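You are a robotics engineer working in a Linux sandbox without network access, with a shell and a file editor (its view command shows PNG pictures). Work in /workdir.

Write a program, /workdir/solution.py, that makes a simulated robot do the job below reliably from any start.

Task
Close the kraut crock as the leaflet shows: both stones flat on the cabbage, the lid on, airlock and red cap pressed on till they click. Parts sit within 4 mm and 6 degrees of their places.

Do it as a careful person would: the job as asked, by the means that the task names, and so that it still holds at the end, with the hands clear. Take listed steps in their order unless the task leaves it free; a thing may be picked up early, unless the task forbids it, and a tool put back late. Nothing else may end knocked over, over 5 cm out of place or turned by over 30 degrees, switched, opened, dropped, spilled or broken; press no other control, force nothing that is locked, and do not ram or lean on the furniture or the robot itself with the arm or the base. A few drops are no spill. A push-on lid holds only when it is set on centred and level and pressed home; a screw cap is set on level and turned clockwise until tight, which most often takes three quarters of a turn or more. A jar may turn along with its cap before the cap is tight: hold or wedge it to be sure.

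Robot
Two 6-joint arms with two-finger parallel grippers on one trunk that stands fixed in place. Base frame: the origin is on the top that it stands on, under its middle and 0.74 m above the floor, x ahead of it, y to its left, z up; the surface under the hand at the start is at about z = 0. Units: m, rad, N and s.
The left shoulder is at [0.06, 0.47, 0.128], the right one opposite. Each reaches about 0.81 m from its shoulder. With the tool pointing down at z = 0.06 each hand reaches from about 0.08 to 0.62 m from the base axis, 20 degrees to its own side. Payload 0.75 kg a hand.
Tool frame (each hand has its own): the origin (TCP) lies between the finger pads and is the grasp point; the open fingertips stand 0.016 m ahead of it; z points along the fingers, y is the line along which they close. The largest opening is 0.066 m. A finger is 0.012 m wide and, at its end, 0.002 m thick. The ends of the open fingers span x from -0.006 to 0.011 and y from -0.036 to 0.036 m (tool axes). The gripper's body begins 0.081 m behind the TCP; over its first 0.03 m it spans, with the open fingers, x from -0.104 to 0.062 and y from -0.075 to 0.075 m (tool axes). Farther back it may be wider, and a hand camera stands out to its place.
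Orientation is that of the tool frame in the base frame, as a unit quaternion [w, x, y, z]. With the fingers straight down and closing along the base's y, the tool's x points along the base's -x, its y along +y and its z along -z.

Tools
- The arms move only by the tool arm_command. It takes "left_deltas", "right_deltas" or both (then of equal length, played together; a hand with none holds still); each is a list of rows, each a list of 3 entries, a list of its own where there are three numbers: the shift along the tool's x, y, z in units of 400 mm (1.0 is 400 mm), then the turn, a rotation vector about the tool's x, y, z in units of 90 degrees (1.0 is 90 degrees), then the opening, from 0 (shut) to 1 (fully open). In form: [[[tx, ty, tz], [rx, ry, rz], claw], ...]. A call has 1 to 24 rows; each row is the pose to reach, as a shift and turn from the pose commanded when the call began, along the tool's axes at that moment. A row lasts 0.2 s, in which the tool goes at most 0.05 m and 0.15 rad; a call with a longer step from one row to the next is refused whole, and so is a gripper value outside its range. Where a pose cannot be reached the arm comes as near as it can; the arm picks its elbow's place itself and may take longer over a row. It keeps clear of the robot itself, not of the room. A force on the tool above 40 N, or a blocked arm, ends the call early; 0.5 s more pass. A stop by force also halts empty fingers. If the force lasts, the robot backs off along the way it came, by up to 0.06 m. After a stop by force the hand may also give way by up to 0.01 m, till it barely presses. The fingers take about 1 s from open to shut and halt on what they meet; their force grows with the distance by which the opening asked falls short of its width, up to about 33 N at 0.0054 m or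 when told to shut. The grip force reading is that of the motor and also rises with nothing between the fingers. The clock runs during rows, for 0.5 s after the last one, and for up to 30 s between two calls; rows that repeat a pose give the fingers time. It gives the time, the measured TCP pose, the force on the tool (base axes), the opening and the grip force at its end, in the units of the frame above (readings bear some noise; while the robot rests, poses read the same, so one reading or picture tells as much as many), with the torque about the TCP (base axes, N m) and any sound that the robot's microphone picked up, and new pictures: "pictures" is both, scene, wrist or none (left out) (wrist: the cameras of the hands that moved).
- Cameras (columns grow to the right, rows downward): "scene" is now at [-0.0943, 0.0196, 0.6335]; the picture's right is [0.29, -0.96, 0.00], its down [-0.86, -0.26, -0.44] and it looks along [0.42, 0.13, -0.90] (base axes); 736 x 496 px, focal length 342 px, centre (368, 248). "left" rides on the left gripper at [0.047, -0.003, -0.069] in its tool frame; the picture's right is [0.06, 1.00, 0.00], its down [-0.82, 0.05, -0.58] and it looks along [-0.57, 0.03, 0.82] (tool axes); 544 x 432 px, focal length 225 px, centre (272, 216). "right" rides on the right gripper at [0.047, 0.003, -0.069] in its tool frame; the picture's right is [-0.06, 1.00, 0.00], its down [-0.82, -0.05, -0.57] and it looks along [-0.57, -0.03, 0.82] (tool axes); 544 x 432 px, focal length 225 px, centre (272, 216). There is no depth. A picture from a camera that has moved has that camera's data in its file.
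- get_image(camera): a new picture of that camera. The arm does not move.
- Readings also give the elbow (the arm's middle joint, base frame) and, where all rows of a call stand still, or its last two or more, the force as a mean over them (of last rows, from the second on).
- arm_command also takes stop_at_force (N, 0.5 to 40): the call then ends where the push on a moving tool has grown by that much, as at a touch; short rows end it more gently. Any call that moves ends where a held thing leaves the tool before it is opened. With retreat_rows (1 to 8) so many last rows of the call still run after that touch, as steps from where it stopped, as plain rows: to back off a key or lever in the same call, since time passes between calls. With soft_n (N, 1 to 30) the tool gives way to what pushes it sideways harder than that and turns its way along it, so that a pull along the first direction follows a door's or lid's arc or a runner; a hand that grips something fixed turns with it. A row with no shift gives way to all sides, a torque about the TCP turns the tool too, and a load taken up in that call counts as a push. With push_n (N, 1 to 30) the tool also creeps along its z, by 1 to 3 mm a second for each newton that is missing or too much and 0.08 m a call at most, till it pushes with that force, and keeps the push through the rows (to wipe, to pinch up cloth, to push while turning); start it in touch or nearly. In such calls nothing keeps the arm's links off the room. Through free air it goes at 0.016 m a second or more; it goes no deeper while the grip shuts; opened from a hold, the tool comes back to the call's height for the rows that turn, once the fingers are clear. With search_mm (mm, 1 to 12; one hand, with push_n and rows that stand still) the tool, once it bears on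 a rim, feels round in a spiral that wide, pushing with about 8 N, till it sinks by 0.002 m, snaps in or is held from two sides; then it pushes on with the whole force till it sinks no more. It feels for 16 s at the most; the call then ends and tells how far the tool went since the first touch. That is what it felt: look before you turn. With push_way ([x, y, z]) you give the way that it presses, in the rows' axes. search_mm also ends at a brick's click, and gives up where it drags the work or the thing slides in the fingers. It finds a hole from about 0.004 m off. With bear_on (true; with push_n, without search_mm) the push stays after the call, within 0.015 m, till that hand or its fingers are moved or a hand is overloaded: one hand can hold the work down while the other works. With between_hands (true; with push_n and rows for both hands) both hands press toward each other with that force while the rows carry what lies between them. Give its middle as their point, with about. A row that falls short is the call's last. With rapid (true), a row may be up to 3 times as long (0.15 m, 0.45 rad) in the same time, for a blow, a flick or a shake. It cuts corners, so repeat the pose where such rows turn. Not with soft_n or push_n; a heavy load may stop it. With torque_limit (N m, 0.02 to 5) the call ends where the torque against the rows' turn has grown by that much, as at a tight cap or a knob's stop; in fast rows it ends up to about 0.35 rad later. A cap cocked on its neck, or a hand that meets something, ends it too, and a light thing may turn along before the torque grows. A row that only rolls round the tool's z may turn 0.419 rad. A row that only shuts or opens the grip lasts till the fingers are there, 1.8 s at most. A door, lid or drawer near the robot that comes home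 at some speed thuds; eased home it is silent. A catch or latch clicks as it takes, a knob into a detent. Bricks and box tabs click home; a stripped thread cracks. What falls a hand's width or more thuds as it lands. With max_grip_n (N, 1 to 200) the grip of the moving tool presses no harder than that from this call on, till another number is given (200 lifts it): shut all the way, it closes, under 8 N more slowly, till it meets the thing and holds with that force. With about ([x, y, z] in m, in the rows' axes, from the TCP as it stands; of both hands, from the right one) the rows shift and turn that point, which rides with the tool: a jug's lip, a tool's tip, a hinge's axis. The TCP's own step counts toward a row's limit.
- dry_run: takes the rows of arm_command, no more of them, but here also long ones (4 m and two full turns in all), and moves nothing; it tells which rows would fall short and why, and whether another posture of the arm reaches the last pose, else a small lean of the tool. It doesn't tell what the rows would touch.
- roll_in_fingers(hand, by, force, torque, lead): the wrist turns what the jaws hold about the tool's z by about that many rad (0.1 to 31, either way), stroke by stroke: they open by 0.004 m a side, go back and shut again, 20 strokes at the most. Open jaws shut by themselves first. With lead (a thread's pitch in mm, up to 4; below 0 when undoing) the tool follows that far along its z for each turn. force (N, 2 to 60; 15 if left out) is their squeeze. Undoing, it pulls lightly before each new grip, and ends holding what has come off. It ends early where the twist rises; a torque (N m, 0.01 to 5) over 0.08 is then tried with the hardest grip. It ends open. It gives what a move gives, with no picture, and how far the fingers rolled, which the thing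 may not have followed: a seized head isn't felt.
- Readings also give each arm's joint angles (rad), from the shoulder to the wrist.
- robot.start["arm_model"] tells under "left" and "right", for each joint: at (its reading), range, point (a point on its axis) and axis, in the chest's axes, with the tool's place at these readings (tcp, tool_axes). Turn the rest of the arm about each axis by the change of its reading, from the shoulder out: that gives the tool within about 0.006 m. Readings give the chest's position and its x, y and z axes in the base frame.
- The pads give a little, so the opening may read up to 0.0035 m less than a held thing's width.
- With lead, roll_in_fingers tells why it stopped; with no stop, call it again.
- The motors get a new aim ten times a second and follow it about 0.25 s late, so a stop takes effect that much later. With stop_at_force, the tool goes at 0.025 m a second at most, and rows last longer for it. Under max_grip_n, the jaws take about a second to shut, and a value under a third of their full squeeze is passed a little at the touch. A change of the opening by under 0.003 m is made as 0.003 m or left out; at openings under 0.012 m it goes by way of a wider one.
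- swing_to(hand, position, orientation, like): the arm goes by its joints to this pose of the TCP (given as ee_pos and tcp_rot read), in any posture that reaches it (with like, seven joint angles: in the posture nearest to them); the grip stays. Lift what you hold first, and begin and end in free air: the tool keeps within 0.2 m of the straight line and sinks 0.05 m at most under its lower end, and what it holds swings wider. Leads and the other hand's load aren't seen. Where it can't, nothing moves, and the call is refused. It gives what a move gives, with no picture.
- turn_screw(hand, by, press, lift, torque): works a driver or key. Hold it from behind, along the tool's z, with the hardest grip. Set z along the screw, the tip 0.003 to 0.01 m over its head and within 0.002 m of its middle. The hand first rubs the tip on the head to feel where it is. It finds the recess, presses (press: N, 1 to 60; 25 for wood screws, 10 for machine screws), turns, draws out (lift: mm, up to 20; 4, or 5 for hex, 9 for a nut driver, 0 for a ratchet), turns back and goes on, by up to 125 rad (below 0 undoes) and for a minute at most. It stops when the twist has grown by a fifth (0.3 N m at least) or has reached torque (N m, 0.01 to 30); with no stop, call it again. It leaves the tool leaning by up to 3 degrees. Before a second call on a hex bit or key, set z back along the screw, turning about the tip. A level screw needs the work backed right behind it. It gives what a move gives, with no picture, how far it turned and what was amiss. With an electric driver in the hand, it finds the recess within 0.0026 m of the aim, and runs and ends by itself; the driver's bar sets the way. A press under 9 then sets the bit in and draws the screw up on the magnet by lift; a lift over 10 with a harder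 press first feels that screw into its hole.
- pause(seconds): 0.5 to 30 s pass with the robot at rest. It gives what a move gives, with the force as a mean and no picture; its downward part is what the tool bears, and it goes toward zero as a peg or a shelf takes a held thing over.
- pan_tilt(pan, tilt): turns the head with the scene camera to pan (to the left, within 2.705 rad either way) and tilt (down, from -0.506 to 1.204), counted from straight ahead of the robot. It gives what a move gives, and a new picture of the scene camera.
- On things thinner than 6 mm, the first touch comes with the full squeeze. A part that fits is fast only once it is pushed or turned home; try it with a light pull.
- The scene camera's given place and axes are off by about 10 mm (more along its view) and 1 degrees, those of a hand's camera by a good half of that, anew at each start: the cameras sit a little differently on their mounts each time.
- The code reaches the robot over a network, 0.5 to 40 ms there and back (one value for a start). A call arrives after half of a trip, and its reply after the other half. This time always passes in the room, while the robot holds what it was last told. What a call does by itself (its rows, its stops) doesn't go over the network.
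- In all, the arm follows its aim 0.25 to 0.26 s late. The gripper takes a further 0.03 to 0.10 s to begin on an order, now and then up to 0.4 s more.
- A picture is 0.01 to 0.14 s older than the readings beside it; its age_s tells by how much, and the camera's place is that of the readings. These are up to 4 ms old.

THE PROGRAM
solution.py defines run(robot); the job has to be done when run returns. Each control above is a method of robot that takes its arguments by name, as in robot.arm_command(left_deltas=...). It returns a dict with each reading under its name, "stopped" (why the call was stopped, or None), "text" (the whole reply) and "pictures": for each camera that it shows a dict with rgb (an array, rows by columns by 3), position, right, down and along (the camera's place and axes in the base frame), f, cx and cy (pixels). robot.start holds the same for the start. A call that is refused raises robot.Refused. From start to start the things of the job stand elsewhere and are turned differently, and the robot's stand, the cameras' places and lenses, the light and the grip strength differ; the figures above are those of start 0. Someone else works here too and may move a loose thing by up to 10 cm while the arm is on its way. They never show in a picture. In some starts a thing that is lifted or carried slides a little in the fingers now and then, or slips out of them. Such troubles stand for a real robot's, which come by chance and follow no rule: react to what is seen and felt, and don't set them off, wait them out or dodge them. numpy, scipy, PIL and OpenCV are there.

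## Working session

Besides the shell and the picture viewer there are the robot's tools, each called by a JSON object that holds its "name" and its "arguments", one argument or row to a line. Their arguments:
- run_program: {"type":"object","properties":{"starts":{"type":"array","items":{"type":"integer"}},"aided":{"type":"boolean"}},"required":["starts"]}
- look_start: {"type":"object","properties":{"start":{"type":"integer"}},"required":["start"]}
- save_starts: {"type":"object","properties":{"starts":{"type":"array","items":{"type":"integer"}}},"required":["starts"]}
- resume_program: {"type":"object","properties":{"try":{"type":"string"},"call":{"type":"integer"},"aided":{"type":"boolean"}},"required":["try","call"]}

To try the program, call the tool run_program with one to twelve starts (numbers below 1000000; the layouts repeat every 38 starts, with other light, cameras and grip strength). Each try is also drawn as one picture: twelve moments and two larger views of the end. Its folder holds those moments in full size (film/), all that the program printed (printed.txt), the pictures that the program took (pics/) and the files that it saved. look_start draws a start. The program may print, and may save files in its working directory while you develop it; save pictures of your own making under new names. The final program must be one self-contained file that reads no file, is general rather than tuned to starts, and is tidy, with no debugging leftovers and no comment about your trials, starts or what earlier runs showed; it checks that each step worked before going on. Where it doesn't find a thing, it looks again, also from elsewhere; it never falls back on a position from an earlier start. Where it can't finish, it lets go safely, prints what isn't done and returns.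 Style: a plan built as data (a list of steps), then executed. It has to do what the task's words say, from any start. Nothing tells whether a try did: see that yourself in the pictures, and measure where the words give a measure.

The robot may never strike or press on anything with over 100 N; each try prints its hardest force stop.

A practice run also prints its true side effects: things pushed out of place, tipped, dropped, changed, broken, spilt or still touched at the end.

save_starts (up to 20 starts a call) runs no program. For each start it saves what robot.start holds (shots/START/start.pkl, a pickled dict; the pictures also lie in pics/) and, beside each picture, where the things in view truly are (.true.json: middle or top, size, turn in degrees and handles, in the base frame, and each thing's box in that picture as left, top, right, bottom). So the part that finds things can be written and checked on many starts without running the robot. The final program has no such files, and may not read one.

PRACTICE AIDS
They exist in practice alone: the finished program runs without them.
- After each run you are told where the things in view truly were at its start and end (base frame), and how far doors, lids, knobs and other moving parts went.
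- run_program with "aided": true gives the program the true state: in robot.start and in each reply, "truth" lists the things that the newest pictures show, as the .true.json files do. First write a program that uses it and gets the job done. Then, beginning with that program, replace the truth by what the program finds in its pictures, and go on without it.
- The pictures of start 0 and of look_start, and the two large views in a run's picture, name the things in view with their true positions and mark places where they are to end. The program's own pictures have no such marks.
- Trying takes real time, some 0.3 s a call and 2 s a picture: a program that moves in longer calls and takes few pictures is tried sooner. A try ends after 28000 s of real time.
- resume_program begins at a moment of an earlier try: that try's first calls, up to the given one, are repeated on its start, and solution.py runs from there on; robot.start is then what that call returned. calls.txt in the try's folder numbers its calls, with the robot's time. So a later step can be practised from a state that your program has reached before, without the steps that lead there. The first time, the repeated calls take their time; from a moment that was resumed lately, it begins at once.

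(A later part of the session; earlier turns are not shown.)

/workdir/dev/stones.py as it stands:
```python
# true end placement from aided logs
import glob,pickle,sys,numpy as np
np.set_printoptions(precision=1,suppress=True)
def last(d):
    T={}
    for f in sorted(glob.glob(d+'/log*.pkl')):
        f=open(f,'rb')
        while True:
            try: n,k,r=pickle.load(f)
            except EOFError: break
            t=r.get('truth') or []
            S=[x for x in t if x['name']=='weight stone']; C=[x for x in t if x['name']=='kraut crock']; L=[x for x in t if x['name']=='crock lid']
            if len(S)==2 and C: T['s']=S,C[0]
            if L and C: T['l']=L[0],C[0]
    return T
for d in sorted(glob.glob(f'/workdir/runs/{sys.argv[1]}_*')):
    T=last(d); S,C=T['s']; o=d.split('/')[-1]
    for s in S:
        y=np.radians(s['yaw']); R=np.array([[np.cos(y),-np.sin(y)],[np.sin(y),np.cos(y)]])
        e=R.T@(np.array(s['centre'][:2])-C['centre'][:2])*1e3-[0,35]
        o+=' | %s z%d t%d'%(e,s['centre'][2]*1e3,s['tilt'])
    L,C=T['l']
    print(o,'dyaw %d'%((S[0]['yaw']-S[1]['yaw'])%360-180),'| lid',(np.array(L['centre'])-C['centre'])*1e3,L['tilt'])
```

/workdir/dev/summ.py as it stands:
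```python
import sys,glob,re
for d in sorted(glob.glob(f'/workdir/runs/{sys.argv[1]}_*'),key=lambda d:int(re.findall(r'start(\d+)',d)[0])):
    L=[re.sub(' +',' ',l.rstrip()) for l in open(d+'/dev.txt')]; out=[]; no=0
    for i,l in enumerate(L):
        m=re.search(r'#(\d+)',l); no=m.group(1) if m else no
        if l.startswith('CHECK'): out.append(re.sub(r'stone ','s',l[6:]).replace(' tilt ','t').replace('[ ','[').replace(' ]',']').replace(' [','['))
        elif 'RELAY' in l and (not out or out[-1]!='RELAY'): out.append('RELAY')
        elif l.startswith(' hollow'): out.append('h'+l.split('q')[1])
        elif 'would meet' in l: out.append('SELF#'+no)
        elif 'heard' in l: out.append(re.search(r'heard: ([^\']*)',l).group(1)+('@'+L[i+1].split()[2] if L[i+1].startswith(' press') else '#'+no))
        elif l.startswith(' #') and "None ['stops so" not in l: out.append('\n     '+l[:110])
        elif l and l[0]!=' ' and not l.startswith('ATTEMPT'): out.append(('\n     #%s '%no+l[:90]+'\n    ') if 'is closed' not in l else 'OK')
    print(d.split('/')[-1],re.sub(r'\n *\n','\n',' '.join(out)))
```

```bash
cd /workdir/dev; python summ.py 032 | grep -v arm_command | cut -c1-160; python stones.py 032 | cut -c1-80
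```

```text
032_start3029 s1[3.4 -0.3 -0.8]t1.1 s2[0.8 -0. 0.7]t0.8 lid[-1.2 -0.5 1.2]t0.4 snap@22 h0.22 snap@15 OK
032_start3030 s1[0.5 2.2 -0.1]t0.8 
     #62 stone 2: the left hand does not get to its place
     s2[1.5 -2.7 0.1]t0.9 lid[0.1 1. 0.7]t0.2 snap@15 RELAY h0.12 snap@15 OK
032_start3031 s1[-0.1 -0.5 -1.]t0.9 s2[1.4 0.2 0.3]t0.7 lid[-1.1 -0.8 2.2]t0.1 snap@15 h0.25 cap[-0.7 0.1 -0.7]t0.4 snap@24 OK
032_start3032 
     #13 stone 1: the stone 1 is not seen where it should be
     s1[-0.5 -0.8 -1.3]t0.9 RELAY 
     #65 stone 2: the left hand was stopped: stopped in row 6 (left hand): the held thing left the 
     RELAY s2[2.1 0.5 0.]t0.8 lid[-1.1 0.8 0.1]t0.1 RELAY snap@18 RELAY h0.10 h0.24 cap[0.2 -0.3 -0.2]t1.4 snap@19 OK
032_start3034 s1[1.3 -0.8 -0.6]t1.1 s2[-0.9 1.8 0.]t1.1 lid[0.4 0.6 0.3]t0.3 snap@22 h0.38 cap[-0.4 -0.7 -0.2]t0.2 snap@28 OK
032_start3035 s1[-0.5 -0.8 -0.1]t0.5 
     #49 stone 2: the left hand was stopped: stopped in row 5 (left hand): the held thing left the 
     s2[0.8 -0.2 0.4]t0.6 lid[-1.3 -0.3 4.4]t0.6 
     #117 lid: the lid does not sit right
     lid[0. -0.1 2.2]t0.3 snap@18 h0.31 cap[-0.5 -0.3 -1.]t0.4 snap@24 OK
032_start3036 s1[-1.5 0.1 -0.6]t0.8 s2[0.3 -0.5 -0.3]t1.2 lid[-0.7 -0.1 0.2]t0.1 snap@18 h0.04 cap[-0.5 0.6 -2.2]t0.6 snap@19 OK
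032_start3037 s1[1.2 0.9 -0.2]t0.8 
     #45 stone 2: the stone 2 is not seen where it should be
     thud#63 
     #63 stone 2: the left hand was stopped: stopped in row 7 (left hand): the held thing left the 
     s2[1.3 0.7 1.1]t0.6 lid[-1.7 -0.2 1.4]t0.1 RELAY snap@15 h0.06 cap[0.3 -0.3 -0.3]t0.4 snap@19 OK
032_start3052 s1[0.6 -1.2 -0.1]t0.6 s2[1.3 -0. 0.5]t1.0 lid[-0.7 -0.4 1.2]t0.3 snap@18 h0.40 cap[-0.1 -0.2 -0.4]t1.1 snap@28 OK
032_start3053 s1[1.1 -0.3 0.1]t1.1 s2[-0.3 -1.5 0.7]t0.8 
     #85 lid: the left hand was stopped: stopped in row 6 (left hand): the held thing left the tool
     #97 lid: the lid is not seen where it should be
     lid[-0.5 -0. 1.3]t0.3 snap@15 h0.20 cap[-0.7 -0.3 -0.9]t0.3 snap@24 OK
032_start3054 
     #10 stone 1: the stone 1 is not seen where it should be
     s1[0.6 0.4 0.3]t1.0 s2[0.4 1.1 0.3]t0.8 lid[0.5 0.1 0.6]t0.3 RELAY snap@15 h0.23 cap[0.4 0.4 -1.1]t0.9 snap@24 OK
032_start3060 
     #10 stone 1: the stone 1 is not seen where it should be
     s1[-0.8 -0.5 -0.6]t0.8 s2[2. 1.5 0.7]t0.9 lid[-1. 0.6 0.2]t0.3 snap@18 RELAY h0.10 h0.07 cap[-0.5 0. -2.]t0.8 snap@19 OK
032_start3029 | [1.4 1.8] z89 t0 | [-0.   0.4] z89 t0 dyaw 0 | lid [ 0. -2. 74.]
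032_start3030 | [-1.4  1. ] z89 t0 | [-2. -1.] z89 t0 dyaw 1 | lid [-1. -1. 74.]
032_start3031 | [ 0.1 -0.3] z89 t0 | [-0.  -1.1] z89 t0 dyaw -1 | lid [ 0. -1. 7
032_start3032 | [-1.  0.] z89 t0 | [-1.  0.] z89 t0 dyaw 0 | lid [-2.  0. 74.] 0
032_start3034 | [0.7 1.1] z89 t0 | [ 3.5 -0.4] z89 t0 dyaw 0 | lid [-1.  0. 74.]
032_start3035 | [ 0.6 -0. ] z89 t0 | [-0.3 -0.5] z89 t0 dyaw 0 | lid [ 0. -2. 74
032_start3036 | [-0.6  1. ] z89 t0 | [ 0. -1.] z89 t0 dyaw -1 | lid [ 0. -1. 74.
032_start3037 | [-0.7  1.1] z89 t0 | [ 0.  -1.1] z89 t0 dyaw 0 | lid [-2. -1. 74
032_start3052 | [ 0.8 -1. ] z89 t0 | [ 0.7 -0.4] z89 t0 dyaw -1 | lid [-1.  1. 7
032_start3053 | [-0.5 -0.1] z89 t0 | [-0.8 -1.1] z89 t0 dyaw 1 | lid [ 0. -1. 74
032_start3054 | [-0.6  1. ] z89 t0 | [1. 0.] z89 t0 dyaw -1 | lid [ 0.  0. 74.] 
032_start3060 | [1.1 1.7] z89 t0 | [0.2 2.2] z89 t0 dyaw 0 | lid [ 1. -2. 74.] 0
```

```bash
cd /workdir/dev; cat build.sh; wc -l src/*.py; diff -r src src_032 && echo same
```

```text
#!/bin/bash
# usage: build.sh [extra dev files...]
cd /workdir/dev; cat src/*.py "$@" > ../solution.py; python -m py_compile ../solution.py
  112 src/a_base.py
  165 src/b_shapes.py
  200 src/c_fit.py
   91 src/d_arm.py
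   96 src/e_belief.py
  197 src/f_rig.py
  150 src/g_kinds.py
  138 src/h_world.py
  178 src/i_plan.py
  388 src/j_job.py
 1715 total
same
```

```bash
cd /workdir/dev; cat src/i_plan.py
```

```text
# ---------------------------------------------------------------- choosing grips and ways

LOWEST = np.array([-2.5, -1.6, 0.45, -2.0, 0.25, -2.88])
HIGHEST = np.array([2.5, 1.15, 2.85, 2.0, 2.12, 2.88])
EASE = np.array([0.1, 0.1, 0.25, 0.3, 0.12, 0.12])
ROOM = 0.015  # the gap over which the cost of passing near something fades
RELAY_COST, LIFT = 3.0, 0.04
BODY_MARGINS = (6 * MM, 3 * MM, 0)
SHOULDER_STRENGTH = 8.8  # N m


def strain(joints):
    """The cost of a posture; infinite where it is out of reach."""
    margin = np.nan_to_num(np.minimum(joints - LOWEST, HIGHEST - joints), nan=-1)
    return np.where(margin.min(-1) < 0, np.inf, 2.5 * np.exp(-abs(margin) / EASE).sum(-1))


def rod_distance(points, start, end):
    share = np.clip((points - start) @ (end - start) / norm(end - start) ** 2, 0, 1)
    return np.linalg.norm(points - start - share[..., None] * (end - start), axis=-1)


class Planner:
    """Postures and ways for one hand that keep clear of everything but the part that it handles."""

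    def __init__(self, world, hand, part=None, other_at_home=True):
        self.hand, self.arm, belief = hand, hand.arm, world.belief
        self.bodies = [(kind.shape, inv(belief.where(name))) for name, kind in KINDS.items()
                       if name in belief.parent and part not in belief.line(name)]
        self.bodies += [(ARM_FOOT, inv(each.arm.foot)) for each in world.rig.hands]
        other = next(each for each in world.rig.hands if each is not hand)
        frames = other.arm.frames(other.home if other_at_home else other.posture)
        shoulder, _, elbow, wrist, _, _, tool = (frame[:3, 3] for frame in frames)
        self.rods = [(0 * EZ, 1.4 * MAST_TOP, 0.04), (shoulder, elbow, 0.08), (elbow, wrist, 0.06),
                     (wrist, (wrist + tool) / 2, 0.12)]
        self.zones = [(ARM_FOOT_ZONE, inv(self.arm.foot)), (MAST_FOOT_ZONE, np.eye(4))]
        self.errors = hand.posture - hand.joints
        held = world.held_by(hand)
        self.cargo = apply(belief.where(held, hand.name), hull(KINDS[held].shape)) if held else np.zeros((0, 3))

    def gaps(self, points, radii):
        """The least gap between these balls and each obstacle; the table comes first."""
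        distances = [points[..., 2], 0.78 - abs(points[..., 1])]
        distances += [shape.distance(apply(frame, points)) for shape, frame in self.bodies]
        distances += [rod_distance(points, start, end) - radius for start, end, radius in self.rods]
        return np.stack([(distance - radii).min(-1) for distance in distances], -1)

    def arm_gaps(self, joints, opening, cargo=np.zeros((0, 3))):
        """The gaps of the arm and its cargo; last come those to the zones, as the robot itself reckons them."""
        outer = slice(-len(UPPER_ARM_BALLS))
        true, read = self.arm.balls(np.array([joints, joints - self.errors]), opening)[..., outer, :]
        gaps = self.gaps(np.concatenate([true, apply(self.arm.tool(joints), cargo)], -2),
                         np.r_[BALL_RADII[outer], np.full(len(cargo), 2 * MM)])
        zones = [(shape.distance(apply(frame, read)) - BALL_RADII[outer]).min(-1) for shape, frame in self.zones]
        return np.concatenate([gaps, np.stack(zones, -1)], -1)

    def costs(self, tools, opening, rise, load=0.0):
        """The cost of working with the tool at each of these frames, coming from behind or from above."""
        frames = tools.reshape(-1, 4, 4)
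        batches = np.array_split(frames, 1 + len(frames) // 400)
        return np.hstack([self._costs(batch, opening, rise, load) for batch in batches]).reshape(tools.shape[:-2])

    def _costs(self, tools, opening, rise, load):
        stages = [tools, backed(tools, 0.035), backed(tools, 0.07), shifted(tools, EZ * rise)]
        joints = self.arm.solve(np.stack(stages, -3))
        costs = strain(joints - self.errors).max(-1) + np.where(np.ptp(joints, axis=-2).max(-1) < 1, 0, np.inf)
        fine = np.isfinite(costs)
        joints = joints[fine]
        gaps = self.arm_gaps(joints, opening).min(-2)
        spare = SHOULDER_STRENGTH - self.arm.burden(joints, load).max(-1)
        nearness = np.exp(-gaps / ROOM)
        crowding = 4 * nearness[:, 1:-2].sum(-1) + 12 * np.tanh(2 * nearness[:, -2:] ** 2).sum(-1)
        dislike = sum(2 * np.exp(-((joints[:, 0] - posture) ** 2).sum(-1) / 0.15) for posture in self.hand.shunned)
        barred = (gaps[:, :-2].min(-1) < 0) | (gaps.min(-1) < -20 * MM) | (spare < 0)
        costs[fine] += np.where(barred, np.inf, crowding + dislike + 3 * np.exp(-2 * spare))
        return costs

    def refusals(self, tool):
        """The cost of a frame from which the robot says that it would keep the hand, or nearly so."""
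        joints = self.arm.solve(tool)
        gaps = self.arm_gaps(joints, self.hand.opening)[-2:]
        if gaps.min() > 2 * ROOM:
            return 0
        inward = unit((inv(self.zones[gaps.argmin()][1]) - tool)[:3, 3] * [1, 1, 0])
        via = self.raised(joints, 0.17) - self.errors
        for count, margin in enumerate(BODY_MARGINS):
            goal = self.hand.joints_for(shifted(tool, inward * margin), joints - self.errors)
            if not self.hand.meets_body(via, goal):
                return 4 * count ** 2
        return 4 * len(BODY_MARGINS) ** 2

    def raised(self, joints, height, pull=0.0):
        """A posture like this one with the tool at least so high, and nearer to the shoulder by pull."""
        tool = self.arm.tool(joints)
        wrist = tool[:3, 3] - HAND_LINK * tool[:3, 2] - self.arm.shoulder
        lift = max(0, height - tool[2, 3])
        reach = np.sqrt(max(max(0.56, norm(wrist)) ** 2 - (wrist[2] + lift) ** 2, 0.04))
        inward = max(norm(wrist[:2]) - reach, 0) + min(pull, max(norm(wrist[:2]) - 0.2, 0))
        goal = shifted(tool, EZ * lift - heading(bearing(wrist)) * inward)
        for share in np.r_[1 / np.arange(6, 0, -1), 1]:
            joints = joints + self.arm.correction(joints, share * twist_between(self.arm.tool(joints), goal), 0.02)
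        return np.clip(joints, LOWEST + self.errors - 0.03, HIGHEST + self.errors + 0.03)

    def way_to(self, goal):
        """The corners, in joint angles, of the freest short way to this posture."""
        if np.isnan(goal).any():
            raise Blocked(f'the {self.hand.name} hand does not reach that far')
        start, ways, costs = self.hand.posture, [], []
        heights = (0, 0.1, 0.16, 0.22, 0.28, 0.34)
        for pull in (0, 0.1):
            outs, ins = ([self.raised(end, height, pull) for height in heights] for end in (start, goal))
            ways += [[start, out, into, goal] for out, into in itertools.product(outs, ins)]
        opening = max(self.hand.opening, self.hand.asked)
        allowed = np.minimum(self.arm_gaps(np.array([start, goal]), opening, self.cargo).min(0) - 2 * MM, 8 * MM)
        for way in ways:
            path = np.vstack([np.linspace(a, b, 2 + int(norm(b - a) / 0.05)) for a, b in zip(way, way[1:])])
            gaps = self.arm_gaps(path, opening, self.cargo)
            steps = np.linalg.norm(np.gradient(path, axis=0) * [1, 1, 1, 0.3, 0.5, 0.2], axis=1)
            cost = steps @ (1 + 30 * np.exp(-np.maximum(gaps, 0) / (1.5 * ROOM)).sum(1))
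            costs.append(cost if (gaps > allowed).all() else np.inf)
        if np.isinf(min(costs)):
            raise Blocked(f'there is no free way for the {self.hand.name} hand')
        return ways[np.argmin(costs)][1:]

    def way_up(self):
        """The short lift that takes the hand and its cargo best clear of what lies next to them."""
        lifts = EZ * LIFT + np.vstack([0 * EX, spin(2, np.arange(0, 360, 30) * DEG)[..., 0] * 0.4 * LIFT])
        joints = np.nan_to_num(self.arm.solve(shifted(self.hand.tool, lifts * 0.2)))
        gaps = self.arm_gaps(joints, self.hand.opening, self.cargo)[:, 1:].min(1)
        return lifts[np.minimum(gaps, 12 * MM).argmax()]

    def free_spots(self, name):
        """Frames in which a part could be laid on the table, well clear of the other things."""
        kind = KINDS[name]
        places = np.array(list(itertools.product(np.arange(0.12, 0.43, 0.05), np.arange(-0.35, 0.36, 0.05), [0])))
        frames = pose(spin(2, np.arange(0, 360, 30) * DEG), places[:, None]) @ kind.rest
        gaps = self.gaps(apply(frames, hull(kind.shape)), 0)[..., 1:].min(-1)
        best = np.argsort(0.2 * abs(places[:, 1]) - np.minimum(np.median(gaps, 1), 0.07))[:12]
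        return frames[best][gaps[best] > 0.02]


class Routes:
    """The cheapest ways of getting a part to each of some seats: straight there, or laid down once on the way."""

    def __init__(self, world, name, seats, rise):
        handling, belief = KINDS[name].handling, world.belief
        planners = [Planner(world, hand, name) for hand in world.rig.hands]
        grips = [handling.grips] * 2
        awkward, blind = np.tile(handling.awkward, 2), np.tile(handling.blind, 2)
        holder = [planner for planner in planners if world.held_by(planner.hand) == name]
        if holder:
            grips.append(belief.where(holder[0].hand.name, name)[None])
            alike = np.linalg.norm(handling.grips - grips[-1], axis=(1, 2)).argmin()
            planners, awkward, blind = planners + holder, np.r_[awkward, 0], np.r_[blind, blind[alike]]

        def table(frames, opening, height):
            return np.hstack([planner.costs(frames[:, None] @ some, opening, height, handling.weight)
                              for planner, some in zip(planners, grips)]) + awkward / 2

        choices = [(planner, grip) for planner, some in zip(planners, grips) for grip in some]
        if holder:
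            take = np.r_[np.full(len(choices) - 1, np.inf), 0]
        else:
            take = table(belief.where(name)[None], world.gape_for(name), LIFT)[0]
            take += [planner.refusals(belief.where(name) @ grip) if np.isfinite(cost) else 0
                     for cost, (planner, grip) in zip(take, choices)]
        put = table(seats, handling.let_go, rise) + blind
        self.choices = [(planner.hand, grip) for planner, grip in choices]
        self.costs, self.first, self.stops = (take + put).min(1), (take + put).argmin(1), [None] * len(seats)
        if self.costs.min() < put.min() + RELAY_COST:
            return
        spots = planners[-1].free_spots(name)
        for spot, lay in zip(spots, table(spots, handling.gape, LIFT)):
            costs = (take + lay).min() + RELAY_COST + (lay + put).min(1)
            for seat in np.flatnonzero(costs < self.costs):
                self.costs[seat], self.first[seat], self.stops[seat] = costs[seat], (take + lay).argmin(), spot
```

```bash
cd /workdir/dev; cat src/j_job.py
```

```text
# ---------------------------------------------------------------- the job

SEATING_FORCES = (1, 3)
CLICKING_FORCES = (3, 6, 9, 12, 15, 18, 22, 26)
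TOP_FORCES = (4, 9, 14, 19, 24, 28, 32, 36, 40)
LEVEL_TOLERANCE, TOUCH_TOLERANCE, UNPRESSED = 4.5 * MM, 4 * MM, 9 * MM
MISS_WEIGHTS = np.array([1, 1, 0.6, 0.04, 0.04, 0.04])
LOOKOUTS = [(x, side * y, 0.24) for side in (1, -1) for x, y in ((0.3, 0.55), (0.45, 0.25), (0.25, 0.2), (0.05, 0.2))]
PANS = (0.0, 0.6, -0.6)
ATTEMPTS = 8
HALF_TURN = pose(spin(2, np.pi))
MEETINGS = np.array([pose(spin(0, side * slope * DEG) @ spin(2, roll * DEG), (x, 0, z))
                     for side in (1, -1) for slope in (70, 90, 110) for roll in range(0, 360, 30)
                     for x in (0.2, 0.3, 0.4) for z in (0.22, 0.3, 0.38)])


class Job:
    def __init__(self, robot):
        self.rig = Rig(robot)
        self.world, self.belief = World(self.rig), self.rig.belief
        self.done, self.busy = [], None

    # Moving about

    def travel(self, hand, posture):
        *corners, _ = Planner(self.world, hand, self.world.held_by(hand), other_at_home=False).way_to(posture)
        errors = hand.posture - hand.joints
        hand.follow([*(corners - errors), hand.joints_for(hand.arm.tool(posture), posture - errors)])

    def park(self, hand):
        if not hand.at_home:
            self.travel(hand, hand.home)

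    def use(self, hand, tool):
        """Make room for a hand that is about to work with its tool at this frame."""
        self.busy = hand, hand.arm.solve(tool)
        for other in self.rig.hands:
            if other is not hand:
                self.park(other)
        return hand

    def reach_over(self, point, part=None):
        """The empty hand, and the frame of its tool, that best put the shut fingertips on this point."""
        tools, awkward, blind = grips_from_above(np.divide(point, MM), range(0, 360, 15), range(0, 41, 10))
        tools, awkward = backed(tools, 7 * MM), awkward + blind
        hands = [hand for hand in self.rig.hands if not self.world.held_by(hand)]
        costs = np.array([Planner(self.world, hand, part).costs(tools, 0, 0.02) + awkward for hand in hands])
        if np.isinf(costs).all():
            raise Blocked('no hand gets there')
        which, best = np.unravel_index(costs.argmin(), costs.shape)
        return self.use(hands[which], tools[best]), tools[best]

    def steer(self, hand, target, look, tolerance, carried=None):
        """Move and look, until the tool, or the part that it carries, stands at target() within tolerance."""
        for _ in range(4):
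            hand.move(target() @ self.belief.where(hand.name, carried or hand.name), speed=0.06)
            before = target()
            look()
            if norm((target() - before)[:3, 3]) > 0.025:
                raise Trouble('the goal has moved')
            miss = norm(twist_between(self.belief.where(carried or hand.name), target()) * MISS_WEIGHTS)
            if tolerance is None or miss < tolerance * MM:
                return
        if miss > 2.5 * tolerance * MM:
            raise Trouble(f'the {hand.name} hand does not get to its place')

    # Looking

    def sights(self):
        """Pictures of the table from more and more places."""
        yield self.rig.scene_sight()
        for hand in self.rig.hands:
            yield self.rig.hand_sight(hand)
        for hand in self.rig.hands:
            self.park(hand)
        for pan in PANS:
            yield self.rig.scene_sight(pan)
        over_crock = apply(self.belief.where('crock'), [0.19 * EZ, 0.26 * EZ]) if self.world.knows('crock') else []
        for point in (*over_crock, *LOOKOUTS):
            with contextlib.suppress(Blocked):
                hand, tool = self.reach_over(point)
                hand.asked = FULL_OPENING
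                self.travel(hand, hand.arm.solve(tool))
                yield self.rig.hand_sight(hand)

    def survey(self, names):
        for sight in self.sights():
            self.world.review(sight)
            if all(map(self.world.knows, names)):
                return
        raise Trouble('not found: ' + ', '.join(name for name in names if not self.world.knows(name)))

    def expect(self, sight, names):
        """Learn from these things in a picture; they have to be about where they were."""
        for name in names:
            if self.world.observe(sight, name) is False:
                if self.belief.line(name)[0] not in KINDS:
                    self.belief.loosen(name, sigmas(6, 10))
                    if self.world.observe(sight, name) is not False:
                        continue
                elif name == 'airlock' and name in self.done:
                    continue
                elif KINDS[name] is WEIGHT_STONE or name not in self.done:
                    self.world.lost.add(name)
                raise Trouble(f'the {name} is not seen where it should be')

    # Taking and putting

    def choose(self, step):
        """The hand, its grip, the seat, and the spot on the table where the part is to be laid first, if any."""
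        support, rise = self.belief.where(step.onto), step.way[0][1] * MM
        seats = pose(spin(2, np.arange(0, 360, 15) * DEG), EZ * step.height)
        later = 0
        if step.facing in self.done:
            seats = self.opposite(step)[None]
        elif step.facing:
            later = np.minimum(Routes(self.world, step.facing, support @ seats @ HALF_TURN, rise).costs, 50)
        mine = Routes(self.world, step.part, support @ seats, rise)
        best = np.argmin(mine.costs + later)
        if np.isinf(mine.costs[best]):
            raise Blocked(f'no hand can bring the {step.part} to its seat')
        return *mine.choices[mine.first[best]], seats[best], mine.stops[best]

    def opposite(self, step):
        """The seat in the crock that the other stone leaves free."""
        frame = self.belief.where(step.facing, step.onto)
        return pose(spin(2, bearing(-frame[:3, 0])), (*frame[:2, 3] / 2, step.height))

    def seize(self, hand, name, grip):
        handling = KINDS[name].handling

        def look():
            self.expect(self.rig.hand_sight(hand), [name])

        hand.asked = self.world.gape_for(name)
        self.travel(hand, hand.arm.solve(backed(self.belief.where(name) @ grip, 0.07)))
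        look()
        for distance, tolerance in ((0.028, 3), (0, 1.5)):
            self.steer(hand, lambda: backed(self.belief.where(name) @ grip, distance), look, tolerance)
        hand.grip(0)
        if abs(hand.opening - handling.width) > 3 * MM:
            raise Trouble(f'the grip on the {name} missed')
        self.world.handled.add(name)
        self.belief.attach(name, hand.name)
        self.belief.loosen(name, sigmas(1.5, 2.5))
        hand.load = handling.weight

    def fetch(self, hand, grip, name):
        on_table = self.belief.parent[name] is None
        self.seize(self.use(hand, self.belief.where(name) @ grip), name, grip)
        hand.move(shifted(hand.tool, Planner(self.world, hand, name).way_up() if on_table else EZ * LIFT))
        self.belief.fade(hand.name, 0.5, WANDER)
        self.expect(self.rig.hand_sight(hand), [name])

    def upside_down(self, hand, name):
        """Look whether a held part shows the hand its hollow side."""
        if not KINDS[name].hollow:
            return False
        sight = self.rig.hand_sight(hand)
        self.expect(sight, [name])
        spread = np.diag(sigmas(0.3, 1) ** 2)
        return fit(sight, KINDS[name].hollow, self.belief.where(name, hand.camera), spread).quality > GOOD_FIT + 0.06

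    def turn_over(self, giver, name):
        """Let the other hand take a round part from its far side."""
        taker = next(hand for hand in self.rig.hands if hand is not giver)
        handling, held = KINDS[name].handling, self.belief.where(giver.name, name)
        flip = pose(spin(0, np.pi), EZ * KINDS[name].shape.profile[:, 1].max())
        grips = handling.grips[(abs((flip @ handling.grips)[:, :3, 1] @ held[:3, 1]) < 0.2) & (handling.awkward < 0.5)]
        own, taking = Planner(self.world, giver, name), Planner(self.world, taker, name)
        costs = own.costs(MEETINGS @ held, FULL_OPENING, 0)[:, None] \
            + taking.costs(MEETINGS[:, None] @ flip @ grips, FULL_OPENING, 0)
        meeting, grip = np.unravel_index(costs.argmin(), costs.shape)
        self.travel(self.use(giver, MEETINGS[meeting] @ held), giver.arm.solve(MEETINGS[meeting] @ held))
        self.expect(self.rig.hand_sight(giver), [name])
        self.belief.loosen(name, sigmas(7, 4))
        self.seize(taker, name, flip @ grips[grip])
        self.belief.put(name, taker.name, self.belief.where(name, taker.name) @ flip, sigmas(2, 4))
        giver.load = 0
        giver.grip(FULL_OPENING)
        giver.move(backed(giver.tool, 0.07))
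        self.park(giver)
        self.expect(self.rig.hand_sight(taker), [name])

    def lay(self, hand, step, seat):
        """Bring the held part down on a seat (a frame in what it goes onto) and let go."""
        name = step.part

        def above(side, height):
            frame = self.belief.where(step.onto) @ (self.opposite(step) if step.facing in self.done else seat)
            return shifted(frame, (frame[:3, 1] * side + EZ * height) * MM)

        def tool_at(frame):
            return frame @ self.belief.where(hand.name, name)

        self.travel(self.use(hand, tool_at(above(0, 0))), hand.arm.solve(tool_at(above(*step.way[0][:2]))))
        self.watch(hand, step)
        for side, height, tolerance in step.way[1:]:
            self.steer(hand, lambda: above(side, height), lambda: self.watch(hand, step), tolerance, name)
        if not step.clicks:
            hand.move(tool_at(above(0, 0)), speed=0.04)
        for force in CLICKING_FORCES if step.clicks else SEATING_FORCES:
            if force > KINDS[name].handling.hold or not hand.press(tool_at(above(0, 0)), force) or self.rig.clicked:
                break
        if step.onto and not step.clicks and abs((hand.tool - tool_at(above(0, 0)))[2, 3]) > TOUCH_TOLERANCE:
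            self.world.lost.add(step.onto)
            self.belief.loosen(step.onto, sliding(step.onto, 5, 0))
            raise Trouble(f'the {name} does not come down on its seat')
        self.belief.attach(name, step.onto)
        self.belief.loosen(name, sigmas((1.5, 1.5, 4), 2))
        hand.load = 0
        hand.press(hand.tool, 0)
        hand.grip(KINDS[name].handling.let_go)
        self.belief.fade(hand.name, 0.5, WANDER)
        hand.move(backed(hand.tool, 0.065))

    def watch(self, hand, step):
        """Look at a part and at its seat."""
        self.belief.loosen(step.part, sigmas(0.3, 0.5))
        self.expect(self.rig.hand_sight(hand), [step.part, *step.landmarks])
        if step.onto and not step.landmarks:
            sight = self.rig.scene_sight()
            self.world.observe(sight, step.part)
            if self.belief.where(step.part, step.onto)[2, 3] > step.height + 0.03:  # any lower, the two rims merge
                self.expect(sight, [step.onto])

    def settle(self, name, support, height, centred=False):
        """A part that was let go rests level at the height of its support."""
        frame = self.belief.where(name, support)
        rest = KINDS[name].rest if support is None else np.eye(4)
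        spot = frame @ inv(rest)
        place = EZ * height + (0 if centred else spot[:3, 3] * [1, 1, 0])
        self.belief.put(name, support, pose(spin(2, bearing(spot[:3, 0])), place) @ rest)
        self.belief.loosen(name, sliding(name, 5 if support is None else 0.3 if centred else 1, 2))

    def press_from_above(self, step):
        """Press a part home with the tips of the shut fingers."""
        top = EZ * KINDS[step.part].shape.profile[:, 1].max()
        first = apply(self.belief.where(step.part), top)
        hand, tool = self.reach_over(first, step.part)

        def above(height):
            return shifted(tool, apply(self.belief.where(step.part), top) - first + EZ * height)

        hand.asked = 0
        self.travel(hand, hand.arm.solve(above(0.035)))
        self.watch(hand, step)
        self.steer(hand, lambda: above(0.006), lambda: self.watch(hand, step), 2)
        hand.move(above(0), speed=0.04)
        for force in TOP_FORCES:
            if not hand.press(above(0), force) or self.rig.clicked:
                break
        hand.press(hand.tool, 0)
        hand.move(above(0.04))

    # One step of the plan

    def seated(self, hand, step):
        """Look whether a part that is not held sits on its seat; one that clicks may still stand a little high."""
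        self.watch(hand, step)
        frame = shifted(self.belief.where(step.part, step.onto), -EZ * step.height)
        heights = apply(frame, hull(KINDS[step.part].shape) * [1, 1, 0])[:, 2]
        return norm(frame[:2, 3]) < step.leeway and abs(heights).max() < LEVEL_TOLERANCE + UNPRESSED * step.clicks

    def inspect(self, step):
        """Have a close look at a part with the hand that is likely to take it."""
        try:
            hand, grip, _, _ = self.choose(step)
            tool = self.belief.where(step.part) @ grip
        except Blocked:
            hand, tool = self.reach_over(self.belief.where(step.part)[:3, 3] + EZ * 0.13)
        lookout = Planner(self.world, hand).raised(hand.arm.solve(backed(tool, 0.07)), 0.17)
        hand.asked = self.world.gape_for(step.part)
        self.travel(self.use(hand, tool), lookout)
        self.world.review(self.rig.hand_sight(hand))
        if not self.world.knows(step.part):
            raise Trouble(f'the {step.part} is not seen where it should be')
        return hand

    def attempt(self, step):
        """Move the part once. Tells if it now sits on its seat; else it has only been made easier to bring there."""
        name = step.part
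        self.survey([each for each in (name, step.onto, step.facing) if each])
        if name not in map(self.world.held_by, self.rig.hands):
            hand = self.inspect(step)
            if self.belief.parent[name] == step.onto and not step.clicks and self.seated(hand, step):
                return True
            self.fetch(*self.choose(step)[:2], name)
        hand, _, seat, stop = self.choose(step)
        if self.upside_down(hand, name):
            self.turn_over(hand, name)
            return False
        if stop is not None:
            self.lay_aside(hand, name, stop)
            return False
        self.lay(hand, step, seat)
        if step.clicks and self.rig.clicked:
            return True
        if not self.seated(hand, step):
            raise Trouble(f'the {name} does not sit right')
        if step.clicks:
            self.press_from_above(step)
            if not self.rig.clicked:
                raise Trouble(f'the {name} did not click')
        return True

    def lay_aside(self, hand, name, spot):
        self.lay(hand, Step(name, None, 0, TABLE_WAY), spot)
        self.settle(name, None, 0)

    def recover(self):
        """Bring the hands into free air after a step that went wrong."""
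        if self.busy and np.isfinite(self.busy[1]).all():
            self.busy[0].shunned.append(self.busy[1])
        for hand in sorted(self.rig.hands, key=lambda each: bool(self.world.held_by(each))):
            name = self.world.held_by(hand)
            if name and hand.opening < KINDS[name].handling.width - 8 * MM:
                self.settle(name, None, 0)
                self.world.lost.add(name)
                name, hand.load = None, 0
            hand.rest()
            if hand.tool[2, 3] > 0.25:
                continue
            if name:
                hand.move(shifted(hand.tool, EZ * 0.03))
            else:
                hand.grip(hand.asked or hand.opening + 10 * MM)
                hand.move(backed(hand.tool, 0.05))
            self.park(hand)

    def carry_out(self, step):
        self.rig.clicked = False
        for hand in self.rig.hands:
            hand.shunned.clear()
        for _ in range(ATTEMPTS):
            self.busy = None
            try:
                seated = self.attempt(step)
            except Trouble as trouble:
                print(f'{step.part}: {trouble}')
                seated = step.clicks and self.rig.clicked and self.belief.parent.get(step.part) == step.onto
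                with contextlib.suppress(Trouble):
                    self.recover()
            if seated:
                self.settle(step.part, step.onto, step.height, centred=step.clicks)
                self.done.append(step.part)
                return True
        return False

    def begin(self):
        """Get to know the hands' cameras, take the hands out of the view and look round the table."""
        for hand in self.rig.hands:
            with contextlib.suppress(Trouble):
                known = self.rig.calibrate(hand)
                self.park(hand)
                if not known:
                    self.rig.calibrate(hand)
        for pan in PANS:
            if self.world.lost:
                self.world.review(self.rig.scene_sight(pan))

    def finish(self):
        """Lay down what is still held and draw the hands clear."""
        for hand in self.rig.hands:
            name = self.world.held_by(hand)
            if name:
                planner = Planner(self.world, hand, name)
                spots = planner.free_spots(name)
                costs = planner.costs(spots @ self.belief.where(hand.name, name), FULL_OPENING, LIFT)
                for spot in spots[np.argsort(costs)[:3]]:
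                    with contextlib.suppress(Trouble):
                        if self.world.held_by(hand):
                            self.lay_aside(hand, name, spot)
            with contextlib.suppress(Trouble):
                self.park(hand)


def run(robot):
    job = Job(robot)
    job.begin()
    for step in PLAN:
        if not job.carry_out(step):
            break
    job.finish()
    left = [step.part for step in PLAN if step.part not in job.done]
    print('Not done: ' + ', '.join(left) if left else 'The crock is closed.')
```

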